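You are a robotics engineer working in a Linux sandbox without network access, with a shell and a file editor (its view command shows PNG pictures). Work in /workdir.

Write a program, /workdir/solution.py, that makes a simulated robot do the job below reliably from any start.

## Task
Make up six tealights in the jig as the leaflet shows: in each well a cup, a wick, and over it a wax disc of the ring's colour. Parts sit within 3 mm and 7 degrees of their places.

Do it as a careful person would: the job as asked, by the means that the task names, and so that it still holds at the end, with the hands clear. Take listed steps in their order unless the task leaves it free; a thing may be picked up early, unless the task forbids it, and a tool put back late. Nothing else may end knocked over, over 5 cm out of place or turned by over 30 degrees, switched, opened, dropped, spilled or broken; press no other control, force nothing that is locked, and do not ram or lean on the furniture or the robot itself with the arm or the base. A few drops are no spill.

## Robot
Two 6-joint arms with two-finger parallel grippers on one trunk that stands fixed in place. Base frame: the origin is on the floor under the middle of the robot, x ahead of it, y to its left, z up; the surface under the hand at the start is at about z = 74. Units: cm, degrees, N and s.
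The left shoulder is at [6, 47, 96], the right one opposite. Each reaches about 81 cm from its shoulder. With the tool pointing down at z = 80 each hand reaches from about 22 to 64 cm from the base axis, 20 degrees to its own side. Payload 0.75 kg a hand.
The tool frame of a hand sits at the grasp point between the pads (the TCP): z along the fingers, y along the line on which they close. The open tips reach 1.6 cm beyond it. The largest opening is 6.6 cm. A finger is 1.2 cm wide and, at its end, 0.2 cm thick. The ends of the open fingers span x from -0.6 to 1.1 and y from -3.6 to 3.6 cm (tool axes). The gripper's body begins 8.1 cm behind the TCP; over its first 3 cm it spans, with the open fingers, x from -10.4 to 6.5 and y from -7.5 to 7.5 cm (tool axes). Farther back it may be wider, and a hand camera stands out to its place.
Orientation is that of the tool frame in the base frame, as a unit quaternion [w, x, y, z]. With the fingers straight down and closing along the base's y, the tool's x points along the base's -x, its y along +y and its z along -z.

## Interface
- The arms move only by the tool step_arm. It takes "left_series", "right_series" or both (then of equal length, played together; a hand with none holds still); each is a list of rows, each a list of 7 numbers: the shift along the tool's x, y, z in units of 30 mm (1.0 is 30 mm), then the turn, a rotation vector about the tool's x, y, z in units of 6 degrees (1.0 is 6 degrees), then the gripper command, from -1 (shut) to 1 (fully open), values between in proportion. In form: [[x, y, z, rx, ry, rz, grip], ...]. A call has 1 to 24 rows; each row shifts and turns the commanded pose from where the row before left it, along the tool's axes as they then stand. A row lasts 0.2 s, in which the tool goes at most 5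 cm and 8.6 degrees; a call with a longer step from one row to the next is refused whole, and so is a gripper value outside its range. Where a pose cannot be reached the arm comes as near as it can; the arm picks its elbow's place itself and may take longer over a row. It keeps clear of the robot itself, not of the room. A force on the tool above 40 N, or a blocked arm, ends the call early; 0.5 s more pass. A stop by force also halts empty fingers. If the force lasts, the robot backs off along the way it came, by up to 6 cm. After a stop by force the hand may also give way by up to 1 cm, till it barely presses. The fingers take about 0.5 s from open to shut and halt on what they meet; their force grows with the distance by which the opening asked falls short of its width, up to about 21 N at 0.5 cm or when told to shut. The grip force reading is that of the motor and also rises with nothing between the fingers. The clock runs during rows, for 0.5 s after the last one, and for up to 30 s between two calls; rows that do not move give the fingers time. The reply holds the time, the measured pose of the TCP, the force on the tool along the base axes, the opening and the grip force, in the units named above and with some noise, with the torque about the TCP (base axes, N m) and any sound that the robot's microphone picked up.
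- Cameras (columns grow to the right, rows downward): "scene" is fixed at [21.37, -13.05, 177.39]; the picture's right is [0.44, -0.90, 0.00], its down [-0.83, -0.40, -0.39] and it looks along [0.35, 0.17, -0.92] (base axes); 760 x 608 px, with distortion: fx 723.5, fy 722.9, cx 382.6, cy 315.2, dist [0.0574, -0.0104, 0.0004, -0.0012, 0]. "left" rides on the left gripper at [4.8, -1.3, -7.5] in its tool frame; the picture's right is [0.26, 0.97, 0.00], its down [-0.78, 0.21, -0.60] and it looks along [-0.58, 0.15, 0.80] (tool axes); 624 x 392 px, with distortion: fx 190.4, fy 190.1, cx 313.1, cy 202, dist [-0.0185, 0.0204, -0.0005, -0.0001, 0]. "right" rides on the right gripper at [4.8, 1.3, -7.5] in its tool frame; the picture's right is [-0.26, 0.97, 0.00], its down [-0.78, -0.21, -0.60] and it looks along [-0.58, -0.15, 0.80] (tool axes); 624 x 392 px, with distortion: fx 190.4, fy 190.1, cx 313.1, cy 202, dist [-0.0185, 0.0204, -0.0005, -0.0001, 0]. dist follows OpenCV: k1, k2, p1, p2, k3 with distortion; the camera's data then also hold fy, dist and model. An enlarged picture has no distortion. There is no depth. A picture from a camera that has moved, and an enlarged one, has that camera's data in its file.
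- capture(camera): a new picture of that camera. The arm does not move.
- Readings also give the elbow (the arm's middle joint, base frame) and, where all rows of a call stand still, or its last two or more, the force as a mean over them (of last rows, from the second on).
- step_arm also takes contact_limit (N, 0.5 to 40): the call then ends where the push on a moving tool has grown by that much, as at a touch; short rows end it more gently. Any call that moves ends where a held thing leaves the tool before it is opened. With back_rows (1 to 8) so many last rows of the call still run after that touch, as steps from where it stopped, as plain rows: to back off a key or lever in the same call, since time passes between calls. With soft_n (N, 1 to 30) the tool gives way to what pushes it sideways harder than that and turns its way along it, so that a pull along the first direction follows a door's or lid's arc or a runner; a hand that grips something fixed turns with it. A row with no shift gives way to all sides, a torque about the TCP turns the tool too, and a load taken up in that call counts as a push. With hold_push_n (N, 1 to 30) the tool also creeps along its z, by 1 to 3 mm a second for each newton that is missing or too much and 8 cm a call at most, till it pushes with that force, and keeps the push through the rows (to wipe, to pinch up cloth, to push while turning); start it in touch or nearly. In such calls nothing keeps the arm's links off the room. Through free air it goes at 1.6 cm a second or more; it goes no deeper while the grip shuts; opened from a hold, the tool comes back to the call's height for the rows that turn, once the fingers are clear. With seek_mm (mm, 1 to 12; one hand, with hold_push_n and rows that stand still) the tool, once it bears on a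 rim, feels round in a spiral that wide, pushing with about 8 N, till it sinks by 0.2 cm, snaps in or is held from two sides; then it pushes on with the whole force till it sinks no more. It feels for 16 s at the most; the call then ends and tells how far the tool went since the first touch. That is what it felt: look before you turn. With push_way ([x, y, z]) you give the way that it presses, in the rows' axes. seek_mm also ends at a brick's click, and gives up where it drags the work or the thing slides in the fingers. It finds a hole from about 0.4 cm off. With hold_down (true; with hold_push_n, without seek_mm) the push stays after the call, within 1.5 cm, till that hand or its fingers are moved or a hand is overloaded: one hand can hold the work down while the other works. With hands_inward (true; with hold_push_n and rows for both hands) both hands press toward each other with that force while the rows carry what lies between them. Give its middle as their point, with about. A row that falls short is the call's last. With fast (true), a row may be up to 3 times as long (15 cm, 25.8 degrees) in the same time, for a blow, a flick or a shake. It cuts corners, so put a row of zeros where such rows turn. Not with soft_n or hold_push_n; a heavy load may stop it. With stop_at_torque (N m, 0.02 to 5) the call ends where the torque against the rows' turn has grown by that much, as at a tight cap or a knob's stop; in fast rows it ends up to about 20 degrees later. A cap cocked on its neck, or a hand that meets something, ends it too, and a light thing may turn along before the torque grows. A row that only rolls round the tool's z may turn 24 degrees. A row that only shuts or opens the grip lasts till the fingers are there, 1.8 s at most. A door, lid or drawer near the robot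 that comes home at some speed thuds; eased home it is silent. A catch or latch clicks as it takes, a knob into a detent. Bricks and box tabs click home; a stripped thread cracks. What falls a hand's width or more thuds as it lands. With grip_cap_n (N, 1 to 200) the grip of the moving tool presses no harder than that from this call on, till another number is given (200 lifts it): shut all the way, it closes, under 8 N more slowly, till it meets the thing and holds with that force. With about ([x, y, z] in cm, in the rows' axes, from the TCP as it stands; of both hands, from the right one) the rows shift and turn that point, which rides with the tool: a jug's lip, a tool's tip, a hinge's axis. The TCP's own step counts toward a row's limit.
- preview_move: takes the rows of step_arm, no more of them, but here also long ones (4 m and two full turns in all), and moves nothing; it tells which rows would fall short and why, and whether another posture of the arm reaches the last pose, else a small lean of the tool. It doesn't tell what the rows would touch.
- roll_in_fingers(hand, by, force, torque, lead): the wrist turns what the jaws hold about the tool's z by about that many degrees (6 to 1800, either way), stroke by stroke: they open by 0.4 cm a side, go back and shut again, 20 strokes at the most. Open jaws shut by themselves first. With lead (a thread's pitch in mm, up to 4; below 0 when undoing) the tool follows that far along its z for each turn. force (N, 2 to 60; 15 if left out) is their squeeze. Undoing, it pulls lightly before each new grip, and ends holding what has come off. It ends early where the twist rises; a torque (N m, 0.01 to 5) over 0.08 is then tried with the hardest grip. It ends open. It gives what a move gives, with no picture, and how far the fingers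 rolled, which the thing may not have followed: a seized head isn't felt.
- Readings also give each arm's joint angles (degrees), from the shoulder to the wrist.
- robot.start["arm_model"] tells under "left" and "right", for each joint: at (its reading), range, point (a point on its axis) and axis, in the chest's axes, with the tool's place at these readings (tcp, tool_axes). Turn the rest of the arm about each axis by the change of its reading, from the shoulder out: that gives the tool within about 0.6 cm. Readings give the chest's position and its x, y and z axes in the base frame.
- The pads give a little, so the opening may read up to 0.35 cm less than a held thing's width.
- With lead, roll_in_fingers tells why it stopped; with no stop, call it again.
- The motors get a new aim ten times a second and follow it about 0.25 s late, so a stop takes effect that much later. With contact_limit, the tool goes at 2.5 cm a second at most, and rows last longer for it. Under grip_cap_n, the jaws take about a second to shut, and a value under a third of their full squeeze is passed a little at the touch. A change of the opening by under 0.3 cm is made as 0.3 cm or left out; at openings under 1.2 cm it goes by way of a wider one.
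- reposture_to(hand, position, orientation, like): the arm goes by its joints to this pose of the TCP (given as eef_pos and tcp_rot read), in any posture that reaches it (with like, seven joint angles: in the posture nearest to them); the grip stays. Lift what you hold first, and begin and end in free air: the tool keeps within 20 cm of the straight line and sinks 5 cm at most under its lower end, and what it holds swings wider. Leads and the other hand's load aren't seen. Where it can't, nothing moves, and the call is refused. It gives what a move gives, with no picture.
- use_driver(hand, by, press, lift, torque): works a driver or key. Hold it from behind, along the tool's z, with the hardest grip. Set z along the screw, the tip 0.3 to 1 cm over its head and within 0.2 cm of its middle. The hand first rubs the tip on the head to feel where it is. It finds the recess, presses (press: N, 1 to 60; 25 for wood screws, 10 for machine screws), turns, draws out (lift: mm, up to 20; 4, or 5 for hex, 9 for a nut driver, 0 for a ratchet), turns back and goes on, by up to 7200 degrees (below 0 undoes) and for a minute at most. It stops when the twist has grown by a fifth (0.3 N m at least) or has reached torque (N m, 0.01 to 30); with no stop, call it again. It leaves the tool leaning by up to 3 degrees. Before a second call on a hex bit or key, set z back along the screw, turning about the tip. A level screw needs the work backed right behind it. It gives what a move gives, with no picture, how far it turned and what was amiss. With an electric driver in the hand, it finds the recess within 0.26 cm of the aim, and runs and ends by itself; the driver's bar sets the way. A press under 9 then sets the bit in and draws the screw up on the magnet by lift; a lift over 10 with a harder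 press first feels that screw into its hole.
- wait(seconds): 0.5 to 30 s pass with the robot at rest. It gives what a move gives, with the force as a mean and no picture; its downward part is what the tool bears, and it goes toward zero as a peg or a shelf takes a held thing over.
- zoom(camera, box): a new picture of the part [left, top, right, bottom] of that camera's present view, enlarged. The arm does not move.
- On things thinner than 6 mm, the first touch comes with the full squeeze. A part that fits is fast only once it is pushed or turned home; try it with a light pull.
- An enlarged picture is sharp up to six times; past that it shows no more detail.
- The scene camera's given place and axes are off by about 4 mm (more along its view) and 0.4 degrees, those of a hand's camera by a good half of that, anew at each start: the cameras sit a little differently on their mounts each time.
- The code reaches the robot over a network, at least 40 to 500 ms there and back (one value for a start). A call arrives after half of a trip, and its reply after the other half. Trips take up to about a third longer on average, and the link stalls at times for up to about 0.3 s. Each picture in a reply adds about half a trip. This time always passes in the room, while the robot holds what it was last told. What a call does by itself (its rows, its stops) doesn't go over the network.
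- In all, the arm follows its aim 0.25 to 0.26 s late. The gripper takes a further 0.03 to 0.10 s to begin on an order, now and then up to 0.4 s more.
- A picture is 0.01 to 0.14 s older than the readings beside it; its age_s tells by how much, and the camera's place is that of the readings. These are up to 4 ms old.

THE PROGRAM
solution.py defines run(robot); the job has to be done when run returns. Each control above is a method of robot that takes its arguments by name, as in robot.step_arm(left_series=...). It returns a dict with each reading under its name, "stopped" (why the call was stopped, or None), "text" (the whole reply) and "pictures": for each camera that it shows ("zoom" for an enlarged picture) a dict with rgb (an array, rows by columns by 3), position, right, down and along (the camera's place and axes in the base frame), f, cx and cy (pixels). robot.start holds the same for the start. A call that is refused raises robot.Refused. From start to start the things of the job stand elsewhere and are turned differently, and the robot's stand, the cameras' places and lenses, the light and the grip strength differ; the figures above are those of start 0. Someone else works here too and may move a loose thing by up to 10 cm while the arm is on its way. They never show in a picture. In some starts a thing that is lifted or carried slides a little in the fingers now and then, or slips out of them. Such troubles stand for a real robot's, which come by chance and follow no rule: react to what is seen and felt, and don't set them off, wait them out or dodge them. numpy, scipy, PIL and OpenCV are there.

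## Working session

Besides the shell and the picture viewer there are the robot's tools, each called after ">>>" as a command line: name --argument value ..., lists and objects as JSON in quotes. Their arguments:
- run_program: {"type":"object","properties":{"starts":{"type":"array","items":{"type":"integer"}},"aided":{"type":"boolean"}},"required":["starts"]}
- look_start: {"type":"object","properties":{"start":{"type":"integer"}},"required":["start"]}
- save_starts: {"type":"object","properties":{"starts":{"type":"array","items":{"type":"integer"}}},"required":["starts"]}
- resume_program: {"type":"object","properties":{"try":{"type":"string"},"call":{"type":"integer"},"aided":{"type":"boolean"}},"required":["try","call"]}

Start 0 reads:
t: 0.0
left_eef_pos: [40.15, 28.37, 101.3]
left_tcp_rot: [-0.005, 0.001, 1.0, 0.004]
left_ft_force: [0.3, -0.4, 0.3]
left_torque: [-0.06, -0.02, 0.03]
left_width: 6.61
left_grasp_force: 0.1
left_joint angles: [28.7, 6.7, 0.0, 90.6, -0.1, 83.5, 28.6]
left_elbow: [14.3, 42.48, 125.12]
right_eef_pos: [34.27, -8.58, 98.98]
right_tcp_rot: [-0.006, -0.002, 1.0, -0.004]
right_ft_force: [0.3, 0.5, -0.1]
right_torque: [-0.03, -0.02, 0.04]
right_width: 6.61
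right_grasp_force: 0.1
right_joint angles: [53.5, 24.9, 0.0, 68.5, 0.3, 87.4, 53.3]
right_elbow: [16.69, -32.49, 120.69]
chest position: [0.01, -0.01, 95.98]
chest axes: [[1.0, 0.0, 0.0], [0.0, 1.0, 0.0], [0.0, 0.0, 1.0]]
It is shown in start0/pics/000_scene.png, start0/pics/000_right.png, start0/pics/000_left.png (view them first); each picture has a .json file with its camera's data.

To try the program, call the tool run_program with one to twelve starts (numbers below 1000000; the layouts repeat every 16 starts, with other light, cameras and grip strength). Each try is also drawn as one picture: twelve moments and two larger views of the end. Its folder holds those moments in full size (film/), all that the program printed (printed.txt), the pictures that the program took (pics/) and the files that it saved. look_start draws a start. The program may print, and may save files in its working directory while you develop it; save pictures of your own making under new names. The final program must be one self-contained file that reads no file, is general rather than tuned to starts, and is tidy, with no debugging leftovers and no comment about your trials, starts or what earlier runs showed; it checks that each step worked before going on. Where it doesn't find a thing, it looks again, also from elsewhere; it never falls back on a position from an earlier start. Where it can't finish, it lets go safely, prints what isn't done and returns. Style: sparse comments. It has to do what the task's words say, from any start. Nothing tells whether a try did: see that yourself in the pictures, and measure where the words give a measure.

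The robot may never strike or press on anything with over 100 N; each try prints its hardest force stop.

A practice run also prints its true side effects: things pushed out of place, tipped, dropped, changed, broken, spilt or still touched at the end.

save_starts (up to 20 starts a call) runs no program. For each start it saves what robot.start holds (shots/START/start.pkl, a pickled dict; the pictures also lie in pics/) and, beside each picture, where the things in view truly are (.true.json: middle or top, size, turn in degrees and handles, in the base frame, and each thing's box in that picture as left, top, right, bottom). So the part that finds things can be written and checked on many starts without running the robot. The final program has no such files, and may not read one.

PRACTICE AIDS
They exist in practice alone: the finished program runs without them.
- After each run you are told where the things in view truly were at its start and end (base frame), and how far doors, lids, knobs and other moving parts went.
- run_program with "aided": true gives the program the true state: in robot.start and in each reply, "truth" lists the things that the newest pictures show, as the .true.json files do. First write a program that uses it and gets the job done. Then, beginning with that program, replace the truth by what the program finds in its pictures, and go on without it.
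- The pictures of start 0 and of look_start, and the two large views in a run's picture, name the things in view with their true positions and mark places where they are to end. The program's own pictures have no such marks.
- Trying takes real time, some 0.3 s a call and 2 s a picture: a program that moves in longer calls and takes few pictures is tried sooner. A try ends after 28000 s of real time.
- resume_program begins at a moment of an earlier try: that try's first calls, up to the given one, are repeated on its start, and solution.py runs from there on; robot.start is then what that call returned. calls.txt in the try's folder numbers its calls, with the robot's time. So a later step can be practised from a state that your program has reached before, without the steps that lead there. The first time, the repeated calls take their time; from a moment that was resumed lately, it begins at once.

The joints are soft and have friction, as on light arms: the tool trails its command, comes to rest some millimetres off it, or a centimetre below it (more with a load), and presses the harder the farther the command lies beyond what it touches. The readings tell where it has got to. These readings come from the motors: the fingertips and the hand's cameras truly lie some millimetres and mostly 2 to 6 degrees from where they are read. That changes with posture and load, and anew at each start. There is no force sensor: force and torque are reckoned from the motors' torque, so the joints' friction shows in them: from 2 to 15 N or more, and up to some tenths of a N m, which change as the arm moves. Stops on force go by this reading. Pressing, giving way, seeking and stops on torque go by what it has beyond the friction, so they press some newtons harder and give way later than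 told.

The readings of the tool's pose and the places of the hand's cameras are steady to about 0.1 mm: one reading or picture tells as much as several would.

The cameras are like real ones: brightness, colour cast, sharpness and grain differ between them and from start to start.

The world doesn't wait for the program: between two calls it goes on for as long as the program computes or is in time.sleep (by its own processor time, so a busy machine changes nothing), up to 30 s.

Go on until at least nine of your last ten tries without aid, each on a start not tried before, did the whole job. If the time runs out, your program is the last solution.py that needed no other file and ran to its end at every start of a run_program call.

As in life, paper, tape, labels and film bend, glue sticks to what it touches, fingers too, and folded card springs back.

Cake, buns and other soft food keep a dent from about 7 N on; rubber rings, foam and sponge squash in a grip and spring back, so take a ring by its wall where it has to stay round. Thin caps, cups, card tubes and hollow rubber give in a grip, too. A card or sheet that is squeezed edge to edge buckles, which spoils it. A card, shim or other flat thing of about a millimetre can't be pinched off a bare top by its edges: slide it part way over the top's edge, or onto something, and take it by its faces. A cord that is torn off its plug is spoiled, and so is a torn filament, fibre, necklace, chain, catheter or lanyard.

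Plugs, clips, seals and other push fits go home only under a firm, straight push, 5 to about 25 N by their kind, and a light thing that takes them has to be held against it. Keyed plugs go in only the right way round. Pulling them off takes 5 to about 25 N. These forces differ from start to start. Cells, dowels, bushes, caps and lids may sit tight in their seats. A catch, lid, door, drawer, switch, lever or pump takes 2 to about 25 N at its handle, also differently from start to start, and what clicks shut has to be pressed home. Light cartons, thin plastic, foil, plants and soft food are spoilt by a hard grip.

```bash
cd /workdir; ls -laR . | head -50; nproc; free -g; python3 -c "import cv2, scipy, numpy; print(cv2.__version__, scipy.__version__, numpy.__version__)"; cat start0/pics/*.json
```

```text
.:
total 16
drwxr-xr-x  4 agent agent 4096 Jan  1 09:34 .
drwxr-xr-x 22 root  root  4096 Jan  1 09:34 ..
drwxr-xr-x  2 agent agent 4096 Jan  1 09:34 pics
drwxr-xr-x  3 agent agent 4096 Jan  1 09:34 start0

./pics:
total 8
drwxr-xr-x 2 agent agent 4096 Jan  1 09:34 .
drwxr-xr-x 4 agent agent 4096 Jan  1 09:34 ..

./start0:
total 12
drwxr-xr-x 3 agent agent 4096 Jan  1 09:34 .
drwxr-xr-x 4 agent agent 4096 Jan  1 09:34 ..
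drwxr-xr-x 2 agent agent 4096 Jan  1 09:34 pics

./start0/pics:
total 1320
drwxr-xr-x 2 agent agent   4096 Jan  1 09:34 .
drwxr-xr-x 3 agent agent   4096 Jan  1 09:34 ..
-rw-r--r-- 1 agent agent    276 Jan  1  1970 000_left.json
-rw-r--r-- 1 agent agent 374564 Jan  1  1970 000_left.png
-rw-r--r-- 1 agent agent    276 Jan  1  1970 000_right.json
-rw-r--r-- 1 agent agent 306283 Jan  1  1970 000_right.png
-rw-r--r-- 1 agent agent    274 Jan  1  1970 000_scene.json
-rw-r--r-- 1 agent agent 644976 Jan  1  1970 000_scene.png
2
               total        used        free      shared  buff/cache   available
Mem:               3           0           3           0           0           3
Swap:              0           0           0
4.12.0 1.16.1 2.3.5
{"position": [35.44, 27.03, 108.86], "right": [-0.2557, 0.9667, 0.0092], "down": [0.7829, 0.2015, 0.5887], "along": [0.5672, 0.1577, -0.8083], "f": 190.4, "cx": 313.1, "cy": 202.0, "fy": 190.1, "dist": [-0.0185, 0.0204, -0.0005, -0.0001, 0], "model": "radial", "age_s": 0.025}{"position": [29.6, -7.26, 106.46], "right": [0.252, 0.9677, -0.0116], "down": [0.7839, -0.1971, 0.5887], "along": [0.5674, -0.1574, -0.8082], "f": 190.4, "cx": 313.1, "cy": 202.0, "fy": 190.1, "dist": [-0.0185, 0.0204, -0.0005, -0.0001, 0], "model": "radial", "age_s": 0.045}{"position": [21.37, -13.05, 177.39], "right": [0.4373, -0.8993, 0.0], "down": [-0.8268, -0.4021, -0.3933], "along": [0.3537, 0.172, -0.9194], "f": 723.5, "cx": 382.6, "cy": 315.2, "fy": 722.9, "dist": [0.0574, -0.0104, 0.0004, -0.0012, 0], "model": "radial", "age_s": 0.07}
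```

View /workdir/start0/pics/000_scene.png

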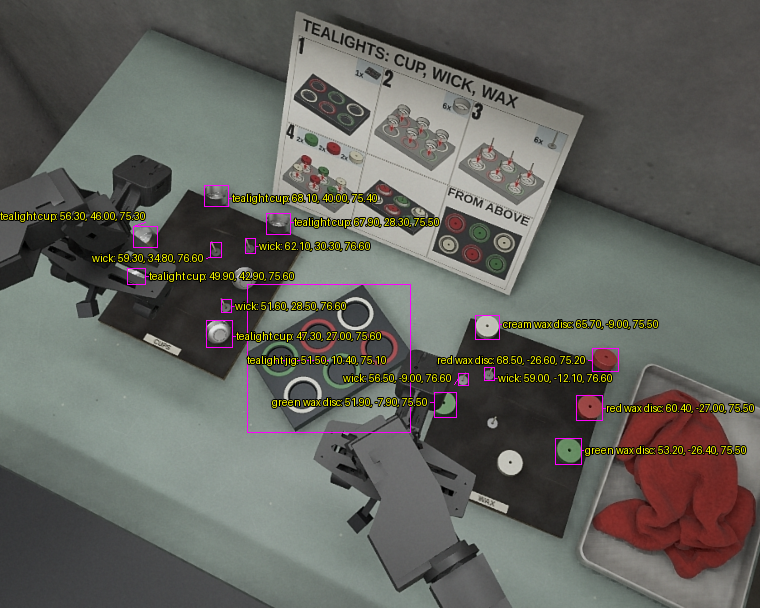

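View /workdir/start0/pics/000_right.png

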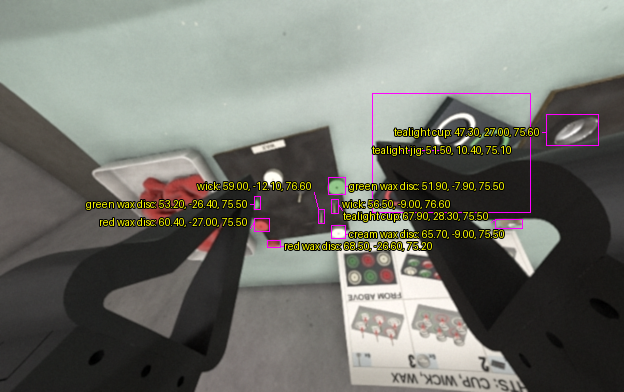

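View /workdir/start0/pics/000_left.png

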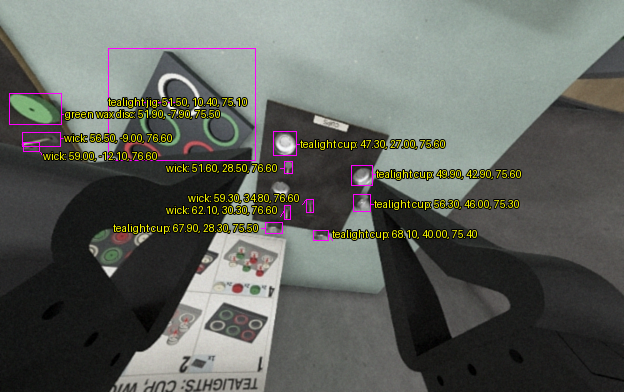

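>>> save_starts --starts '[0,1,2,3,4,5,6,7,8,9,10,11,12,13,14,15]'

```text
shots/0: start.pkl, pics/000_scene.true.json, pics/000_right.true.json, pics/000_left.true.json
shots/1: start.pkl, pics/000_scene.true.json, pics/000_right.true.json, pics/000_left.true.json
shots/2: start.pkl, pics/000_scene.true.json, pics/000_right.true.json, pics/000_left.true.json
shots/3: start.pkl, pics/000_scene.true.json, pics/000_right.true.json, pics/000_left.true.json
shots/4: start.pkl, pics/000_scene.true.json, pics/000_right.true.json, pics/000_left.true.json
shots/5: start.pkl, pics/000_scene.true.json, pics/000_right.true.json, pics/000_left.true.json
shots/6: start.pkl, pics/000_scene.true.json, pics/000_right.true.json, pics/000_left.true.json
shots/7: start.pkl, pics/000_scene.true.json, pics/000_right.true.json, pics/000_left.true.json
shots/8: start.pkl, pics/000_scene.true.json, pics/000_right.true.json, pics/000_left.true.json
shots/9: start.pkl, pics/000_scene.true.json, pics/000_right.true.json, pics/000_left.true.json
shots/10: start.pkl, pics/000_scene.true.json, pics/000_right.true.json, pics/000_left.true.json
shots/11: start.pkl, pics/000_scene.true.json, pics/000_right.true.json, pics/000_left.true.json
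shots/12: start.pkl, pics/000_scene.true.json, pics/000_right.true.json, pics/000_left.true.json
shots/13: start.pkl, pics/000_scene.true.json, pics/000_right.true.json, pics/000_left.true.json
shots/14: start.pkl, pics/000_scene.true.json, pics/000_right.true.json, pics/000_left.true.json
shots/15: start.pkl, pics/000_scene.true.json, pics/000_right.true.json, pics/000_left.true.json
```

```bash
cd /workdir; ls -R shots/0; cat shots/0/pics/000_scene.true.json; echo; python3 -c "
import pickle
d=pickle.load(open('shots/0/start.pkl','rb'))
for k,v in d.items():
    if k!='pictures': print(k,':',v)
for k,v in d['pictures'].items():
    print(k,{a:(b if a!='rgb' else b.shape) for a,b in v.items()})
"
```

```text
shots/0:
pics
start.pkl

shots/0/pics:
000_left.json
000_left.png
000_left.true.json
000_right.json
000_right.png
000_right.true.json
000_scene.json
000_scene.png
000_scene.true.json
{"time_s": 0.0, "things": [{"name": "tealight jig", "centre": [51.5, 10.4, 75.1], "size": [20.4, 13.8, 2.2], "yaw": 149.0, "tilt": 0, "foot_top_z": [74.0, 76.2], "box": [247, 284, 410, 432]}, {"name": "tealight cup", "centre": [49.9, 42.9, 75.6], "size": [3.7, 3.7, 1.5], "yaw": -16.0, "tilt": 0, "foot_top_z": [74.9, 76.4], "box": [127, 268, 145, 284]}, {"name": "wick", "centre": [51.6, 28.5, 76.6], "size": [1.5, 1.5, 3.4], "yaw": 142.0, "tilt": 0, "foot_top_z": [74.9, 78.3], "box": [221, 299, 231, 312]}, {"name": "cream wax disc", "centre": [65.7, -9.0, 75.5], "size": [3.3, 3.3, 1.2], "yaw": -43.0, "tilt": 0, "foot_top_z": [74.9, 76.1], "box": [475, 315, 499, 339]}, {"name": "tealight cup", "centre": [68.1, 40.0, 75.4], "size": [3.7, 3.7, 1.5], "yaw": 56.0, "tilt": 25, "foot_top_z": [73.7, 77.2], "box": [204, 185, 228, 206]}, {"name": "wick", "centre": [59.3, 34.8, 76.6], "size": [1.5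, 1.5, 3.4], "yaw": -136.0, "tilt": 0, "foot_top_z": [74.9, 78.3], "box": [210, 242, 221, 257]}, {"name": "red wax disc", "centre": [68.5, -26.6, 75.2], "size": [3.3, 3.3, 1.2], "yaw": -125.0, "tilt": 24, "foot_top_z": [73.7, 76.8], "box": [592, 348, 618, 371]}, {"name": "tealight cup", "centre": [47.3, 27.0, 75.6], "size": [3.7, 3.7, 1.5], "yaw": 90.0, "tilt": 0, "foot_top_z": [74.9, 76.4], "box": [206, 320, 232, 347]}, {"name": "wick", "centre": [62.1, 30.3, 76.6], "size": [1.5, 1.5, 3.4], "yaw": 153.0, "tilt": 0, "foot_top_z": [74.9, 78.3], "box": [245, 238, 255, 253]}, {"name": "green wax disc", "centre": [53.2, -26.4, 75.5], "size": [3.3, 3.3, 1.2], "yaw": 153.0, "tilt": 0, "foot_top_z": [74.9, 76.1], "box": [555, 438, 581, 464]}, {"name": "tealight cup", "centre": [56.3, 46.0, 75.3], "size": [3.7, 3.7, 1.5], "yaw": -52.0, "tilt": 20, "foot_top_z": [73.7, 76.9], "box": [133, 226, 157, 247]}, {"name": "wick", "centre": [59.0, -12.1, 76.6], "size": [1.5, 1.5, 3.4], "yaw": 144.0, "tilt": 0, "foot_top_z": [74.9, 78.3], "box": [484, 367, 494, 380]}, {"name": "red wax disc", "centre": [60.4, -27.0, 75.5], "size": [3.3, 3.3, 1.2], "yaw": 160.0, "tilt": 0, "foot_top_z": [74.9, 76.1], "box": [576, 395, 602, 420]}, {"name": "tealight cup", "centre": [67.9, 28.3, 75.5], "size": [3.7, 3.7, 1.5], "yaw": 71.0, "tilt": 28, "foot_top_z": [73.7, 77.3], "box": [266, 213, 290, 234]}, {"name": "wick", "centre": [56.5, -9.0, 76.6], "size": [1.5, 1.5, 3.4], "yaw": -58.0, "tilt": 0, "foot_top_z": [74.9, 78.3], "box": [458, 373, 468, 385]}, {"name": "green wax disc", "centre": [51.9, -7.9, 75.5], "size": [3.3, 3.3, 1.2], "yaw": 34.0, "tilt": 0, "foot_top_z": [74.9, 76.1], "box": [434, 392, 456, 417]}]}
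stopped : None
text : t: 0.0
left_eef_pos: [40.15, 28.37, 101.3]
left_tcp_rot: [-0.005, 0.001, 1.0, 0.004]
left_ft_force: [0.3, -0.4, 0.3]
left_torque: [-0.06, -0.02, 0.03]
left_width: 6.61
left_grasp_force: 0.1
left_joint angles: [28.7, 6.7, 0.0, 90.6, -0.1, 83.5, 28.6]
left_elbow: [14.3, 42.48, 125.12]
right_eef_pos: [34.27, -8.58, 98.98]
right_tcp_rot: [-0.006, -0.002, 1.0, -0.004]
right_ft_force: [0.3, 0.5, -0.1]
right_torque: [-0.03, -0.02, 0.04]
right_width: 6.61
right_grasp_force: 0.1
right_joint angles: [53.5, 24.9, 0.0, 68.5, 0.3, 87.4, 53.3]
right_elbow: [16.69, -32.49, 120.69]
chest position: [0.01, -0.01, 95.98]
chest axes: [[1.0, 0.0, 0.0], [0.0, 1.0, 0.0], [0.0, 0.0, 1.0]]
t : 0.0
left_eef_pos : [40.15, 28.37, 101.3]
left_tcp_rot : [-0.005, 0.001, 1.0, 0.004]
left_ft_force : [0.3, -0.4, 0.3]
left_torque : [-0.06, -0.02, 0.03]
left_width : 6.61
left_grasp_force : 0.1
left_joint angles : [28.7, 6.7, 0.0, 90.6, -0.1, 83.5, 28.6]
left_elbow : [14.3, 42.48, 125.12]
right_eef_pos : [34.27, -8.58, 98.98]
right_tcp_rot : [-0.006, -0.002, 1.0, -0.004]
right_ft_force : [0.3, 0.5, -0.1]
right_torque : [-0.03, -0.02, 0.04]
right_width : 6.61
right_grasp_force : 0.1
right_joint angles : [53.5, 24.9, 0.0, 68.5, 0.3, 87.4, 53.3]
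right_elbow : [16.69, -32.49, 120.69]
chest position : [0.01, -0.01, 95.98]
chest axes : [[1.0, 0.0, 0.0], [0.0, 1.0, 0.0], [0.0, 0.0, 1.0]]
arm_model : {'left': {'at': [28.67, 6.69, 0.0, 90.61, -0.05, 83.5, 28.57], 'range': [[-175.0, 175.0], [-104.0, 70.0], [0.0, 0.0], [2.0, 178.0], [-175.0, 175.0], [-105.0, 126.0], [-175.0, 175.0]], 'point': [[6.0, 47.0, -4.81], [6.0, 47.0, 0.0], [6.0, 47.0, 0.0], [14.26, 42.49, 29.1], [31.66, 32.97, 26.56], [40.36, 28.21, 25.29], [40.24, 28.29, 14.82]], 'axis': [[0.0, 0.0, -1.0], [0.4798, 0.8774, 0.0], [0.0, 0.0, 0.0], [0.4798, 0.8774, 0.0], [-0.8703, 0.4759, 0.1271], [0.4799, 0.8773, 0.0009], [0.0118, -0.0075, 0.9999]], 'slides': [False, False, False, False, False, False, False], 'tcp': [40.14, 28.36, 5.32], 'tool_axes': [[-0.9999, 0.0011, 0.011], [0.0012, 1.0, 0.0075], [-0.011, 0.0075, -0.9999]]}, 'right': {'at': [53.54, 24.89, 0.0, 68.5, 0.31, 87.39, 53.3], 'range': [[-175.0, 175.0], [-104.0, 70.0], [0.0, 0.0], [2.0, 178.0], [-175.0, 175.0], [-105.0, 126.0], [-175.0, 175.0]], 'point': [[6.0, -47.0, -4.8], [6.0, -47.0, 0.0], [6.0, -47.0, 0.0], [16.71, -32.5, 24.71], [28.58, -16.44, 23.52], [34.51, -8.42, 22.93], [34.38, -8.5, 12.46]], 'axis': [[0.0, 0.0, 1.0], [-0.8042, 0.5943, 0.0], [0.0, 0.0, 0.0], [-0.8042, 0.5943, 0.0], [0.5933, 0.8028, -0.0591], [-0.804, 0.5946, 0.0054], [-0.0124, -0.0077, -0.9999]], 'slides': [False, False, False, False, False, False, False], 'tcp': [34.27, -8.57, 2.96], 'tool_axes': [[-0.9999, -0.0029, 0.0117], [-0.003, 1.0, -0.0077], [-0.0117, -0.0077, -0.9999]]}}
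scene {'position': array([ 21.37, -13.05, 177.39]), 'right': array([ 0.4373, -0.8993,  0.    ]), 'down': array([-0.8268, -0.4021, -0.3933]), 'along': array([ 0.3537,  0.172 , -0.9194]), 'f': 723.5, 'cx': 382.6, 'cy': 315.2, 'fy': 722.9, 'dist': array([ 0.0574, -0.0104,  0.0004, -0.0012,  0.    ]), 'model': 'radial', 'age_s': 0.07, 'rgb': (608, 760, 3)}
right {'position': array([ 29.6 ,  -7.26, 106.46]), 'right': array([ 0.252 ,  0.9677, -0.0116]), 'down': array([ 0.7839, -0.1971,  0.5887]), 'along': array([ 0.5674, -0.1574, -0.8082]), 'f': 190.4, 'cx': 313.1, 'cy': 202.0, 'fy': 190.1, 'dist': array([-0.0185,  0.0204, -0.0005, -0.0001,  0.    ]), 'model': 'radial', 'age_s': 0.045, 'rgb': (392, 624, 3)}
left {'position': array([ 35.44,  27.03, 108.86]), 'right': array([-0.2557,  0.9667,  0.0092]), 'down': array([0.7829, 0.2015, 0.5887]), 'along': array([ 0.5672,  0.1577, -0.8083]), 'f': 190.4, 'cx': 313.1, 'cy': 202.0, 'fy': 190.1, 'dist': array([-0.0185,  0.0204, -0.0005, -0.0001,  0.    ]), 'model': 'radial', 'age_s': 0.025, 'rgb': (392, 624, 3)}
```

View /workdir/shots/0/pics/000_scene.png

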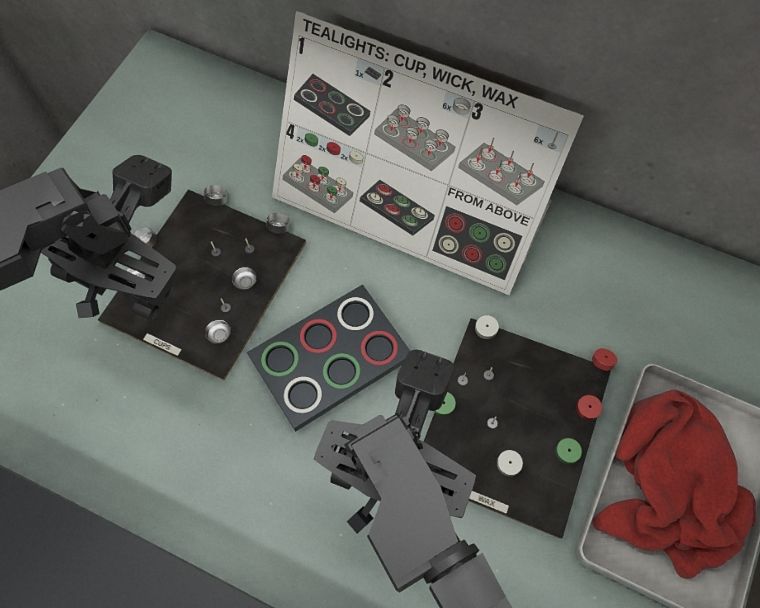

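```bash
cd /workdir; python3 -c "
import cv2, numpy as np
for g in range(4):
    ims=[cv2.imread(f'shots/{i}/pics/000_scene.png') for i in range(4*g,4*g+4)]
    m=np.vstack([np.hstack(ims[:2]),np.hstack(ims[2:])])
    cv2.imwrite(f'/tmp/m{g}.png',m)
"
python3 -c "
import json
for s in range(16):
    print('---',s)
    seen={}
    for c in ['scene','left','right']:
        for t in json.load(open(f'/workdir/shots/{s}/pics/000_{c}.true.json'))['things']:
            seen[(t['name'],tuple(t['centre']))]=t
    for k,t in sorted(seen.items()):
        print('  ',t['name'],t['centre'],t['size'],t['yaw'],t['tilt'],t['foot_top_z'], {a:b for a,b in t.items() if a not in ['name','centre','size','yaw','tilt','foot_top_z','box']} or '')
"
```

```text
--- 0
   cream wax disc [65.7, -9.0, 75.5] [3.3, 3.3, 1.2] -43.0 0 [74.9, 76.1] 
   green wax disc [51.9, -7.9, 75.5] [3.3, 3.3, 1.2] 34.0 0 [74.9, 76.1] 
   green wax disc [53.2, -26.4, 75.5] [3.3, 3.3, 1.2] 153.0 0 [74.9, 76.1] 
   red wax disc [60.4, -27.0, 75.5] [3.3, 3.3, 1.2] 160.0 0 [74.9, 76.1] 
   red wax disc [68.5, -26.6, 75.2] [3.3, 3.3, 1.2] -125.0 24 [73.7, 76.8] 
   tealight cup [47.3, 27.0, 75.6] [3.7, 3.7, 1.5] 90.0 0 [74.9, 76.4] 
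   tealight cup [49.9, 42.9, 75.6] [3.7, 3.7, 1.5] -16.0 0 [74.9, 76.4] 
   tealight cup [56.3, 46.0, 75.3] [3.7, 3.7, 1.5] -52.0 20 [73.7, 76.9] 
   tealight cup [67.9, 28.3, 75.5] [3.7, 3.7, 1.5] 71.0 28 [73.7, 77.3] 
   tealight cup [68.1, 40.0, 75.4] [3.7, 3.7, 1.5] 56.0 25 [73.7, 77.2] 
   tealight jig [51.5, 10.4, 75.1] [20.4, 13.8, 2.2] 149.0 0 [74.0, 76.2] 
   wick [51.6, 28.5, 76.6] [1.5, 1.5, 3.4] 142.0 0 [74.9, 78.3] 
   wick [56.5, -9.0, 76.6] [1.5, 1.5, 3.4] -58.0 0 [74.9, 78.3] 
   wick [59.0, -12.1, 76.6] [1.5, 1.5, 3.4] 144.0 0 [74.9, 78.3] 
   wick [59.3, 34.8, 76.6] [1.5, 1.5, 3.4] -136.0 0 [74.9, 78.3] 
   wick [62.1, 30.3, 76.6] [1.5, 1.5, 3.4] 153.0 0 [74.9, 78.3] 
--- 1
   cream wax disc [66.9, -20.2, 75.5] [3.3, 3.3, 1.2] -146.0 0 [74.9, 76.1] 
   green wax disc [54.5, -30.0, 75.5] [3.3, 3.3, 1.2] -90.0 0 [74.9, 76.1] 
   green wax disc [67.5, -10.6, 75.1] [3.3, 3.3, 1.2] -51.0 18 [73.8, 76.4] 
   red wax disc [41.4, -11.5, 75.2] [3.3, 3.3, 1.2] -23.0 22 [73.7, 76.6] 
   red wax disc [55.4, -11.3, 75.3] [3.3, 3.3, 1.2] 118.0 26 [73.7, 76.8] 
   tealight cup [40.5, 17.5, 75.3] [3.7, 3.7, 1.5] 85.0 19 [73.7, 76.9] 
   tealight cup [48.4, 41.4, 75.3] [3.7, 3.7, 1.5] -42.0 17 [73.8, 76.8] 
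   tealight cup [55.6, 35.5, 75.6] [3.7, 3.7, 1.5] 101.0 0 [74.9, 76.4] 
   tealight cup [58.7, 41.4, 75.3] [3.7, 3.7, 1.5] 176.0 17 [74.0, 76.5] 
   tealight cup [67.3, 39.4, 75.6] [3.7, 3.7, 1.5] -118.0 0 [74.9, 76.4] 
   tealight jig [53.5, 3.0, 75.1] [20.4, 13.8, 2.2] -90.0 0 [74.0, 76.2] 
   wick [49.0, 21.9, 76.6] [1.5, 1.5, 3.4] -37.0 0 [74.9, 78.3] 
   wick [49.6, -13.9, 76.6] [1.5, 1.5, 3.4] 137.0 0 [74.9, 78.3] 
   wick [57.3, -23.1, 76.6] [1.5, 1.5, 3.4] 32.0 0 [74.9, 78.3] 
   wick [61.7, 36.2, 76.6] [1.5, 1.5, 3.4] -13.0 0 [74.9, 78.3] 
   wick [68.5, 18.9, 75.7] [1.5, 1.5, 3.4] 135.0 0 [74.0, 77.4] 
--- 2
   cream wax disc [47.9, -18.2, 75.5] [3.3, 3.3, 1.2] 171.0 0 [74.9, 76.1] 
   green wax disc [61.4, -30.8, 75.5] [3.3, 3.3, 1.2] 83.0 0 [74.9, 76.1] 
   green wax disc [61.7, -37.6, 75.5] [3.3, 3.3, 1.2] 35.0 0 [74.9, 76.1] 
   red wax disc [41.2, -16.4, 75.1] [3.3, 3.3, 1.2] 50.0 20 [73.9, 76.4] 
   red wax disc [68.6, -27.5, 75.2] [3.3, 3.3, 1.2] -42.0 25 [73.7, 76.8] 
   tealight cup [48.6, 22.7, 75.6] [3.7, 3.7, 1.5] -170.0 0 [74.9, 76.4] 
   tealight cup [50.0, 34.1, 75.6] [3.7, 3.7, 1.5] -154.0 0 [74.9, 76.4] 
   tealight cup [59.0, 33.1, 75.6] [3.7, 3.7, 1.5] 140.0 0 [74.9, 76.4] 
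   tealight cup [64.8, 26.1, 75.6] [3.7, 3.7, 1.5] 158.0 0 [74.9, 76.4] 
   tealight cup [67.2, 15.7, 75.6] [3.7, 3.7, 1.5] -44.0 0 [74.9, 76.4] 
   tealight jig [53.5, -2.0, 75.1] [20.4, 13.8, 2.2] -90.0 0 [74.0, 76.2] 
   wick [45.7, 12.1, 75.7] [1.5, 1.5, 3.4] 140.0 0 [74.0, 77.4] 
   wick [50.0, -23.6, 76.6] [1.5, 1.5, 3.4] 48.0 0 [74.9, 78.3] 
   wick [54.0, 27.6, 76.6] [1.5, 1.5, 3.4] 61.0 0 [74.9, 78.3] 
   wick [54.6, 11.7, 75.7] [1.5, 1.5, 3.4] 0.0 0 [74.0, 77.4] 
   wick [58.7, -22.3, 76.6] [1.5, 1.5, 3.4] 95.0 0 [74.9, 78.3] 
--- 3
   cream wax disc [58.2, -20.0, 75.5] [3.3, 3.3, 1.2] 164.0 0 [74.9, 76.1] 
   green wax disc [55.5, -31.1, 75.5] [3.3, 3.3, 1.2] -100.0 0 [74.9, 76.1] 
   green wax disc [66.9, -17.3, 75.3] [3.3, 3.3, 1.2] 14.0 30 [73.7, 76.9] 
   red wax disc [49.0, -21.1, 75.5] [3.3, 3.3, 1.2] -92.0 0 [74.9, 76.1] 
   red wax disc [63.1, -34.2, 75.5] [3.3, 3.3, 1.2] -113.0 0 [74.9, 76.1] 
   tealight cup [41.5, 12.0, 75.3] [3.7, 3.7, 1.5] -83.0 20 [73.9, 76.8] 
   tealight cup [45.8, 30.9, 75.6] [3.7, 3.7, 1.5] -90.0 0 [74.9, 76.4] 
   tealight cup [55.7, 32.2, 75.6] [3.7, 3.7, 1.5] 10.0 0 [74.9, 76.4] 
   tealight cup [62.0, 12.4, 75.4] [3.7, 3.7, 1.5] 71.0 24 [73.8, 77.1] 
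   tealight cup [66.7, 28.0, 75.6] [3.7, 3.7, 1.5] 53.0 0 [74.9, 76.4] 
   tealight jig [56.7, -4.0, 75.1] [20.4, 13.8, 2.2] 180.0 0 [74.0, 76.2] 
   wick [59.7, -28.6, 76.6] [1.5, 1.5, 3.4] 174.0 0 [74.9, 78.3] 
   wick [60.1, 34.2, 76.6] [1.5, 1.5, 3.4] 172.0 0 [74.9, 78.3] 
   wick [65.8, 37.2, 74.4] [1.5, 1.5, 3.4] -148.0 101 [73.2, 75.6] 
   wick [66.1, -39.1, 76.6] [1.5, 1.5, 3.4] 109.0 0 [74.9, 78.3] 
   wick [66.8, 10.8, 74.4] [1.5, 1.5, 3.4] -146.0 101 [73.2, 75.6] 
--- 4
   cream wax disc [54.7, -23.2, 75.5] [3.3, 3.3, 1.2] -88.0 0 [74.9, 76.1] 
   green wax disc [52.6, -14.8, 75.5] [3.3, 3.3, 1.2] 112.0 0 [74.9, 76.1] 
   green wax disc [58.7, -30.1, 75.5] [3.3, 3.3, 1.2] 114.0 0 [74.9, 76.1] 
   red wax disc [46.2, -17.4, 75.5] [3.3, 3.3, 1.2] -167.0 0 [74.9, 76.1] 
   red wax disc [67.3, -32.3, 75.5] [3.3, 3.3, 1.2] -131.0 0 [74.9, 76.1] 
   tealight cup [47.3, 22.0, 75.6] [3.7, 3.7, 1.5] 90.0 0 [74.9, 76.4] 
   tealight cup [47.3, 29.0, 75.6] [3.7, 3.7, 1.5] 90.0 0 [74.9, 76.4] 
   tealight cup [48.0, 40.9, 75.4] [3.7, 3.7, 1.5] 144.0 21 [73.7, 77.0] 
   tealight cup [60.0, 28.1, 75.6] [3.7, 3.7, 1.5] -16.0 0 [74.9, 76.4] 
   tealight cup [64.2, 34.3, 75.6] [3.7, 3.7, 1.5] 73.0 0 [74.9, 76.4] 
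   tealight jig [46.2, -2.8, 75.1] [20.4, 13.8, 2.2] -2.0 0 [74.0, 76.2] 
   wick [48.8, -29.6, 76.6] [1.5, 1.5, 3.4] -155.0 0 [74.9, 78.3] 
   wick [59.3, 34.1, 76.6] [1.5, 1.5, 3.4] 164.0 0 [74.9, 78.3] 
   wick [62.5, -25.5, 76.6] [1.5, 1.5, 3.4] -175.0 0 [74.9, 78.3] 
   wick [62.8, 16.6, 75.7] [1.5, 1.5, 3.4] 167.0 0 [74.0, 77.4] 
   wick [68.6, 37.9, 75.7] [1.5, 1.5, 3.4] 162.0 0 [74.0, 77.4] 
--- 5
   cream wax disc [67.9, -16.7, 75.2] [3.3, 3.3, 1.2] 48.0 25 [73.7, 76.8] 
   green wax disc [57.9, -32.3, 75.5] [3.3, 3.3, 1.2] 33.0 0 [74.9, 76.1] 
   green wax disc [60.5, -13.0, 75.5] [3.3, 3.3, 1.2] -5.0 0 [74.9, 76.1] 
   red wax disc [41.5, -10.6, 75.2] [3.3, 3.3, 1.2] -84.0 23 [73.8, 76.6] 
   red wax disc [52.0, -21.2, 75.5] [3.3, 3.3, 1.2] 38.0 0 [74.9, 76.1] 
   tealight cup [48.1, 16.9, 75.6] [3.7, 3.7, 1.5] 76.0 0 [74.9, 76.4] 
   tealight cup [61.6, 16.3, 75.5] [3.7, 3.7, 1.5] 4.0 25 [73.9, 77.0] 
   tealight cup [61.7, 40.4, 75.2] [3.7, 3.7, 1.5] 11.0 16 [73.9, 76.5] 
   tealight cup [62.2, 32.0, 75.6] [3.7, 3.7, 1.5] 170.0 0 [74.9, 76.4] 
   tealight cup [68.3, 30.2, 75.6] [3.7, 3.7, 1.5] 168.0 30 [73.8, 77.3] 
   tealight jig [46.5, 0.7, 75.1] [20.4, 13.8, 2.2] 5.0 0 [74.0, 76.2] 
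   wick [46.3, 34.2, 76.6] [1.5, 1.5, 3.4] 87.0 0 [74.9, 78.3] 
   wick [46.9, -26.1, 76.6] [1.5, 1.5, 3.4] 13.0 0 [74.9, 78.3] 
   wick [47.9, 23.5, 76.6] [1.5, 1.5, 3.4] -34.0 0 [74.9, 78.3] 
   wick [67.5, 41.2, 74.4] [1.5, 1.5, 3.4] 9.0 100 [73.1, 75.7] 
   wick [68.7, -23.9, 75.7] [1.5, 1.5, 3.4] -12.0 0 [74.0, 77.4] 
--- 6
   cream wax disc [68.6, -28.3, 75.4] [3.3, 3.3, 1.2] 147.0 34 [73.7, 77.2] 
   green wax disc [61.0, -16.5, 75.3] [3.3, 3.3, 1.2] 110.0 29 [73.7, 76.9] 
   green wax disc [68.9, -34.2, 75.1] [3.3, 3.3, 1.2] -172.0 21 [73.9, 76.4] 
   red wax disc [48.7, -19.9, 75.5] [3.3, 3.3, 1.2] -95.0 0 [74.9, 76.1] 
   red wax disc [60.7, -25.4, 75.5] [3.3, 3.3, 1.2] -176.0 0 [74.9, 76.1] 
   tealight cup [40.7, 12.3, 75.3] [3.7, 3.7, 1.5] 138.0 19 [73.9, 76.7] 
   tealight cup [47.3, 17.0, 75.6] [3.7, 3.7, 1.5] 90.0 0 [74.9, 76.4] 
   tealight cup [48.0, 26.6, 75.6] [3.7, 3.7, 1.5] -62.0 0 [74.9, 76.4] 
   tealight cup [57.5, 36.0, 75.3] [3.7, 3.7, 1.5] 97.0 20 [73.9, 76.8] 
   tealight cup [68.8, 32.5, 75.3] [3.7, 3.7, 1.5] 72.0 17 [73.8, 76.7] 
   tealight jig [58.6, -3.3, 75.1] [20.4, 13.8, 2.2] 164.0 0 [74.0, 76.2] 
   wick [47.3, 34.0, 76.6] [1.5, 1.5, 3.4] -34.0 0 [74.9, 78.3] 
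   wick [53.5, 33.7, 76.6] [1.5, 1.5, 3.4] 178.0 0 [74.9, 78.3] 
   wick [56.4, 19.5, 76.6] [1.5, 1.5, 3.4] -167.0 0 [74.9, 78.3] 
   wick [60.9, -31.5, 76.6] [1.5, 1.5, 3.4] -160.0 0 [74.9, 78.3] 
   wick [67.0, -23.7, 76.6] [1.5, 1.5, 3.4] 172.0 0 [74.9, 78.3] 
--- 7
   cream wax disc [54.5, -17.3, 75.5] [3.3, 3.3, 1.2] -47.0 0 [74.9, 76.1] 
   green wax disc [49.8, -28.6, 75.5] [3.3, 3.3, 1.2] 1.0 0 [74.9, 76.1] 
   green wax disc [68.4, -22.8, 75.5] [3.3, 3.3, 1.2] 80.0 0 [74.9, 76.1] 
   red wax disc [47.4, -16.7, 75.5] [3.3, 3.3, 1.2] -167.0 0 [74.9, 76.1] 
   red wax disc [58.7, -35.6, 75.5] [3.3, 3.3, 1.2] 99.0 0 [74.9, 76.1] 
   tealight cup [46.4, 35.1, 75.6] [3.7, 3.7, 1.5] 153.0 0 [74.9, 76.4] 
   tealight cup [47.1, 26.5, 75.6] [3.7, 3.7, 1.5] 143.0 0 [74.9, 76.4] 
   tealight cup [53.5, 32.1, 75.6] [3.7, 3.7, 1.5] 89.0 0 [74.9, 76.4] 
   tealight cup [60.7, 33.3, 75.6] [3.7, 3.7, 1.5] 66.0 0 [74.9, 76.4] 
   tealight cup [67.0, 20.4, 75.4] [3.7, 3.7, 1.5] -91.0 23 [74.0, 76.8] 
   tealight jig [53.5, -2.0, 75.1] [20.4, 13.8, 2.2] -90.0 0 [74.0, 76.2] 
   wick [47.3, 11.6, 74.4] [1.5, 1.5, 3.4] -177.0 101 [73.2, 75.6] 
   wick [51.7, 12.0, 75.7] [1.5, 1.5, 3.4] -125.0 0 [74.0, 77.4] 
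   wick [57.5, 11.9, 75.7] [1.5, 1.5, 3.4] 123.0 0 [74.0, 77.4] 
   wick [59.3, -15.5, 76.6] [1.5, 1.5, 3.4] -35.0 0 [74.9, 78.3] 
   wick [63.6, -16.9, 76.6] [1.5, 1.5, 3.4] 14.0 0 [74.9, 78.3] 
--- 8
   cream wax disc [62.5, -19.4, 75.5] [3.3, 3.3, 1.2] -161.0 0 [74.9, 76.1] 
   green wax disc [48.3, -23.8, 75.5] [3.3, 3.3, 1.2] -166.0 0 [74.9, 76.1] 
   green wax disc [53.0, -11.2, 75.2] [3.3, 3.3, 1.2] -31.0 25 [73.7, 76.7] 
   red wax disc [55.3, -26.9, 75.5] [3.3, 3.3, 1.2] -154.0 0 [74.9, 76.1] 
   red wax disc [61.2, -30.9, 75.5] [3.3, 3.3, 1.2] 145.0 0 [74.9, 76.1] 
   tealight cup [47.3, 22.0, 75.6] [3.7, 3.7, 1.5] 90.0 0 [74.9, 76.4] 
   tealight cup [47.3, 29.0, 75.6] [3.7, 3.7, 1.5] 90.0 0 [74.9, 76.4] 
   tealight cup [47.3, 36.0, 75.6] [3.7, 3.7, 1.5] 90.0 0 [74.9, 76.4] 
   tealight cup [58.4, 41.6, 75.2] [3.7, 3.7, 1.5] -70.0 16 [73.9, 76.6] 
   tealight cup [66.7, 21.3, 75.6] [3.7, 3.7, 1.5] -143.0 0 [74.9, 76.4] 
   tealight jig [48.5, 4.8, 75.1] [20.4, 13.8, 2.2] 139.0 0 [74.0, 76.2] 
   wick [53.1, 36.5, 76.6] [1.5, 1.5, 3.4] -110.0 0 [74.9, 78.3] 
   wick [53.2, 21.5, 76.6] [1.5, 1.5, 3.4] -69.0 0 [74.9, 78.3] 
   wick [64.6, 33.1, 76.6] [1.5, 1.5, 3.4] 88.0 0 [74.9, 78.3] 
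   wick [65.5, -24.5, 76.6] [1.5, 1.5, 3.4] -55.0 0 [74.9, 78.3] 
   wick [68.4, -29.6, 75.7] [1.5, 1.5, 3.4] 122.0 0 [74.0, 77.4] 
--- 9
   cream wax disc [47.0, -20.0, 75.5] [3.3, 3.3, 1.2] -69.0 0 [74.9, 76.1] 
   green wax disc [57.2, -33.3, 75.5] [3.3, 3.3, 1.2] 128.0 0 [74.9, 76.1] 
   green wax disc [57.4, -24.0, 75.5] [3.3, 3.3, 1.2] 72.0 0 [74.9, 76.1] 
   red wax disc [47.3, -35.0, 75.5] [3.3, 3.3, 1.2] -90.0 0 [74.9, 76.1] 
   red wax disc [66.8, -34.6, 75.5] [3.3, 3.3, 1.2] 99.0 0 [74.9, 76.1] 
   tealight cup [43.5, 12.3, 75.4] [3.7, 3.7, 1.5] 86.0 21 [73.9, 76.8] 
   tealight cup [54.1, 30.7, 75.6] [3.7, 3.7, 1.5] -68.0 0 [74.9, 76.4] 
   tealight cup [57.9, 19.1, 75.6] [3.7, 3.7, 1.5] 74.0 0 [74.9, 76.4] 
   tealight cup [63.0, 35.3, 75.6] [3.7, 3.7, 1.5] 156.0 0 [74.9, 76.4] 
   tealight cup [65.6, 12.4, 75.3] [3.7, 3.7, 1.5] -27.0 19 [73.8, 76.8] 
   tealight jig [49.8, -3.2, 75.1] [20.4, 13.8, 2.2] -98.0 0 [74.0, 76.2] 
   wick [58.3, 38.1, 74.4] [1.5, 1.5, 3.4] -171.0 100 [73.1, 75.7] 
   wick [59.5, -40.6, 75.8] [1.5, 1.5, 3.4] 2.0 41 [74.0, 77.5] 
   wick [60.0, 11.7, 75.7] [1.5, 1.5, 3.4] 143.0 0 [74.0, 77.4] 
   wick [65.0, 27.6, 76.6] [1.5, 1.5, 3.4] -150.0 0 [74.9, 78.3] 
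   wick [66.3, -26.8, 76.6] [1.5, 1.5, 3.4] -180.0 0 [74.9, 78.3] 
--- 10
   cream wax disc [55.8, -37.0, 75.5] [3.3, 3.3, 1.2] 174.0 0 [74.9, 76.1] 
   green wax disc [49.2, -19.3, 75.5] [3.3, 3.3, 1.2] -136.0 0 [74.9, 76.1] 
   green wax disc [66.2, -23.7, 75.5] [3.3, 3.3, 1.2] 159.0 0 [74.9, 76.1] 
   red wax disc [49.0, -37.5, 75.5] [3.3, 3.3, 1.2] 154.0 0 [74.9, 76.1] 
   red wax disc [58.6, -26.7, 75.5] [3.3, 3.3, 1.2] -101.0 0 [74.9, 76.1] 
   tealight cup [43.1, 11.8, 75.3] [3.7, 3.7, 1.5] -43.0 18 [73.8, 76.8] 
   tealight cup [53.0, 30.0, 75.6] [3.7, 3.7, 1.5] -99.0 0 [74.9, 76.4] 
   tealight cup [54.6, 17.6, 75.6] [3.7, 3.7, 1.5] 126.0 0 [74.9, 76.4] 
   tealight cup [61.0, 35.7, 75.4] [3.7, 3.7, 1.5] -12.0 24 [73.8, 77.0] 
   tealight cup [66.5, 16.2, 75.6] [3.7, 3.7, 1.5] 21.0 0 [74.9, 76.4] 
   tealight jig [57.7, -7.4, 75.1] [20.4, 13.8, 2.2] -176.0 0 [74.0, 76.2] 
   wick [59.5, 23.7, 76.6] [1.5, 1.5, 3.4] -177.0 0 [74.9, 78.3] 
   wick [65.6, -33.2, 76.6] [1.5, 1.5, 3.4] 73.0 0 [74.9, 78.3] 
   wick [65.8, -18.1, 76.6] [1.5, 1.5, 3.4] 144.0 0 [74.9, 78.3] 
   wick [66.4, 27.9, 76.6] [1.5, 1.5, 3.4] 63.0 0 [74.9, 78.3] 
   wick [68.4, 32.2, 75.7] [1.5, 1.5, 3.4] 2.0 0 [74.0, 77.4] 
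--- 11
   cream wax disc [60.5, -27.3, 75.5] [3.3, 3.3, 1.2] 70.0 0 [74.9, 76.1] 
   green wax disc [51.8, -12.4, 75.5] [3.3, 3.3, 1.2] 168.0 0 [74.9, 76.1] 
   green wax disc [57.6, -21.8, 75.5] [3.3, 3.3, 1.2] -88.0 0 [74.9, 76.1] 
   red wax disc [48.3, -28.5, 75.5] [3.3, 3.3, 1.2] -6.0 0 [74.9, 76.1] 
   red wax disc [66.7, -18.4, 75.5] [3.3, 3.3, 1.2] 105.0 0 [74.9, 76.1] 
   tealight cup [46.5, 21.7, 75.6] [3.7, 3.7, 1.5] -3.0 0 [74.9, 76.4] 
   tealight cup [57.8, 38.8, 75.6] [3.7, 3.7, 1.5] 79.0 0 [74.9, 76.4] 
   tealight cup [59.3, 33.1, 75.6] [3.7, 3.7, 1.5] 85.0 0 [74.9, 76.4] 
   tealight cup [66.6, 37.5, 75.6] [3.7, 3.7, 1.5] -148.0 0 [74.9, 76.4] 
   tealight cup [67.4, 21.6, 75.5] [3.7, 3.7, 1.5] 128.0 28 [73.6, 77.4] 
   tealight jig [46.9, 4.4, 75.1] [20.4, 13.8, 2.2] -84.0 0 [74.0, 76.2] 
   wick [45.2, -9.4, 74.4] [1.5, 1.5, 3.4] -175.0 101 [73.2, 75.6] 
   wick [53.5, 23.5, 76.6] [1.5, 1.5, 3.4] -164.0 0 [74.9, 78.3] 
   wick [65.0, -8.5, 74.4] [1.5, 1.5, 3.4] 2.0 101 [73.2, 75.6] 
   wick [68.8, 26.7, 75.7] [1.5, 1.5, 3.4] 149.0 0 [74.0, 77.4] 
   wick [69.3, 32.0, 74.4] [1.5, 1.5, 3.4] 79.0 100 [73.1, 75.7] 
--- 12
   cream wax disc [67.6, -13.9, 75.5] [3.3, 3.3, 1.2] -17.0 0 [74.9, 76.1] 
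   green wax disc [46.3, -32.0, 75.5] [3.3, 3.3, 1.2] 77.0 0 [74.9, 76.1] 
   green wax disc [61.2, -15.3, 75.5] [3.3, 3.3, 1.2] -64.0 0 [74.9, 76.1] 
   red wax disc [47.0, -11.2, 75.5] [3.3, 3.3, 1.2] 177.0 0 [74.9, 76.1] 
   red wax disc [67.7, -32.1, 75.1] [3.3, 3.3, 1.2] 125.0 17 [73.8, 76.4] 
   tealight cup [40.9, 16.9, 75.2] [3.7, 3.7, 1.5] 90.0 16 [73.9, 76.5] 
   tealight cup [45.7, 20.2, 75.6] [3.7, 3.7, 1.5] 154.0 0 [74.9, 76.4] 
   tealight cup [46.9, 28.7, 75.6] [3.7, 3.7, 1.5] 82.0 0 [74.9, 76.4] 
   tealight cup [47.8, 35.7, 75.6] [3.7, 3.7, 1.5] 82.0 0 [74.9, 76.4] 
   tealight cup [68.8, 32.1, 75.3] [3.7, 3.7, 1.5] 100.0 20 [73.8, 76.8] 
   tealight jig [48.7, 5.0, 75.1] [20.4, 13.8, 2.2] 9.0 0 [74.0, 76.2] 
   wick [53.6, 34.2, 76.6] [1.5, 1.5, 3.4] 117.0 0 [74.9, 78.3] 
   wick [54.9, 41.0, 74.4] [1.5, 1.5, 3.4] 138.0 101 [73.2, 75.6] 
   wick [62.0, 20.8, 76.6] [1.5, 1.5, 3.4] -32.0 0 [74.9, 78.3] 
   wick [62.1, -26.8, 76.6] [1.5, 1.5, 3.4] 178.0 0 [74.9, 78.3] 
   wick [65.8, -20.2, 76.6] [1.5, 1.5, 3.4] 32.0 0 [74.9, 78.3] 
--- 13
   cream wax disc [45.6, -21.7, 75.5] [3.3, 3.3, 1.2] 169.0 0 [74.9, 76.1] 
   green wax disc [60.8, -22.6, 75.5] [3.3, 3.3, 1.2] -109.0 0 [74.9, 76.1] 
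   green wax disc [66.5, -27.1, 75.5] [3.3, 3.3, 1.2] -53.0 0 [74.9, 76.1] 
   red wax disc [49.4, -33.6, 75.5] [3.3, 3.3, 1.2] -79.0 0 [74.9, 76.1] 
   red wax disc [52.8, -12.3, 75.5] [3.3, 3.3, 1.2] 18.0 0 [74.9, 76.1] 
   tealight cup [47.0, 27.9, 75.6] [3.7, 3.7, 1.5] 88.0 0 [74.9, 76.4] 
   tealight cup [47.2, 34.9, 75.6] [3.7, 3.7, 1.5] 88.0 0 [74.9, 76.4] 
   tealight cup [48.2, 22.0, 75.6] [3.7, 3.7, 1.5] -163.0 0 [74.9, 76.4] 
   tealight cup [56.6, 39.1, 75.5] [3.7, 3.7, 1.5] 28.0 28 [73.6, 77.4] 
   tealight cup [66.7, 20.7, 75.6] [3.7, 3.7, 1.5] 122.0 0 [74.9, 76.4] 
   tealight jig [51.4, 2.4, 75.1] [20.4, 13.8, 2.2] 165.0 0 [74.0, 76.2] 
   wick [55.0, 33.4, 76.6] [1.5, 1.5, 3.4] 84.0 0 [74.9, 78.3] 
   wick [55.1, -25.2, 76.6] [1.5, 1.5, 3.4] -61.0 0 [74.9, 78.3] 
   wick [65.3, 37.9, 76.6] [1.5, 1.5, 3.4] -40.0 0 [74.9, 78.3] 
   wick [66.0, 34.3, 76.6] [1.5, 1.5, 3.4] 142.0 0 [74.9, 78.3] 
   wick [67.0, -15.2, 76.6] [1.5, 1.5, 3.4] 143.0 0 [74.9, 78.3] 
--- 14
   cream wax disc [67.3, -17.6, 75.5] [3.3, 3.3, 1.2] -7.0 0 [74.9, 76.1] 
   green wax disc [53.2, -30.6, 75.5] [3.3, 3.3, 1.2] -79.0 0 [74.9, 76.1] 
   green wax disc [60.7, -31.6, 75.5] [3.3, 3.3, 1.2] -66.0 0 [74.9, 76.1] 
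   red wax disc [48.2, -14.1, 75.5] [3.3, 3.3, 1.2] -91.0 0 [74.9, 76.1] 
   red wax disc [54.1, -10.5, 75.5] [3.3, 3.3, 1.2] 74.0 0 [74.9, 76.1] 
   tealight cup [49.0, 27.0, 75.6] [3.7, 3.7, 1.5] -99.0 0 [74.9, 76.4] 
   tealight cup [49.4, 17.4, 75.4] [3.7, 3.7, 1.5] 90.0 24 [74.0, 76.9] 
   tealight cup [55.9, 27.2, 75.6] [3.7, 3.7, 1.5] 99.0 0 [74.9, 76.4] 
   tealight cup [57.7, 41.0, 75.3] [3.7, 3.7, 1.5] 40.0 20 [73.7, 76.9] 
   tealight cup [61.2, 17.4, 75.5] [3.7, 3.7, 1.5] 78.0 25 [73.8, 77.1] 
   tealight jig [49.7, 6.1, 75.1] [20.4, 13.8, 2.2] -5.0 0 [74.0, 76.2] 
   wick [53.1, -24.7, 76.6] [1.5, 1.5, 3.4] 175.0 0 [74.9, 78.3] 
   wick [61.5, 25.1, 76.6] [1.5, 1.5, 3.4] -52.0 0 [74.9, 78.3] 
   wick [61.7, -24.9, 76.6] [1.5, 1.5, 3.4] -134.0 0 [74.9, 78.3] 
   wick [65.0, 32.3, 76.6] [1.5, 1.5, 3.4] 81.0 0 [74.9, 78.3] 
   wick [68.8, 33.4, 75.7] [1.5, 1.5, 3.4] -75.0 0 [74.0, 77.4] 
--- 15
   cream wax disc [68.5, -21.0, 75.4] [3.3, 3.3, 1.2] 99.0 34 [73.8, 77.0] 
   green wax disc [58.5, -7.9, 75.5] [3.3, 3.3, 1.2] 11.0 0 [74.9, 76.1] 
   green wax disc [67.1, -9.5, 75.5] [3.3, 3.3, 1.2] 109.0 0 [74.9, 76.1] 
   red wax disc [46.0, -6.7, 75.4] [3.3, 3.3, 1.2] 39.0 32 [73.6, 77.1] 
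   red wax disc [47.9, -25.2, 75.5] [3.3, 3.3, 1.2] -91.0 0 [74.9, 76.1] 
   tealight cup [48.8, 39.9, 75.6] [3.7, 3.7, 1.5] 113.0 0 [74.9, 76.4] 
   tealight cup [54.5, 41.0, 75.6] [3.7, 3.7, 1.5] 90.0 0 [74.9, 76.4] 
   tealight cup [67.3, 28.3, 75.6] [3.7, 3.7, 1.5] -62.0 0 [74.9, 76.4] 
   tealight cup [67.3, 34.8, 75.6] [3.7, 3.7, 1.5] -168.0 0 [74.9, 76.4] 
   tealight cup [67.4, 22.0, 75.3] [3.7, 3.7, 1.5] -89.0 20 [74.0, 76.7] 
   tealight jig [48.3, 9.3, 75.1] [20.4, 13.8, 2.2] 10.0 0 [74.0, 76.2] 
   wick [49.8, 26.1, 76.6] [1.5, 1.5, 3.4] -125.0 0 [74.9, 78.3] 
   wick [52.1, -20.8, 76.6] [1.5, 1.5, 3.4] 72.0 0 [74.9, 78.3] 
   wick [52.5, 47.3, 74.4] [1.5, 1.5, 3.4] 3.0 101 [73.2, 75.6] 
   wick [59.0, 39.6, 76.6] [1.5, 1.5, 3.4] 51.0 0 [74.9, 78.3] 
   wick [66.6, -15.0, 76.6] [1.5, 1.5, 3.4] 55.0 0 [74.9, 78.3] 
```

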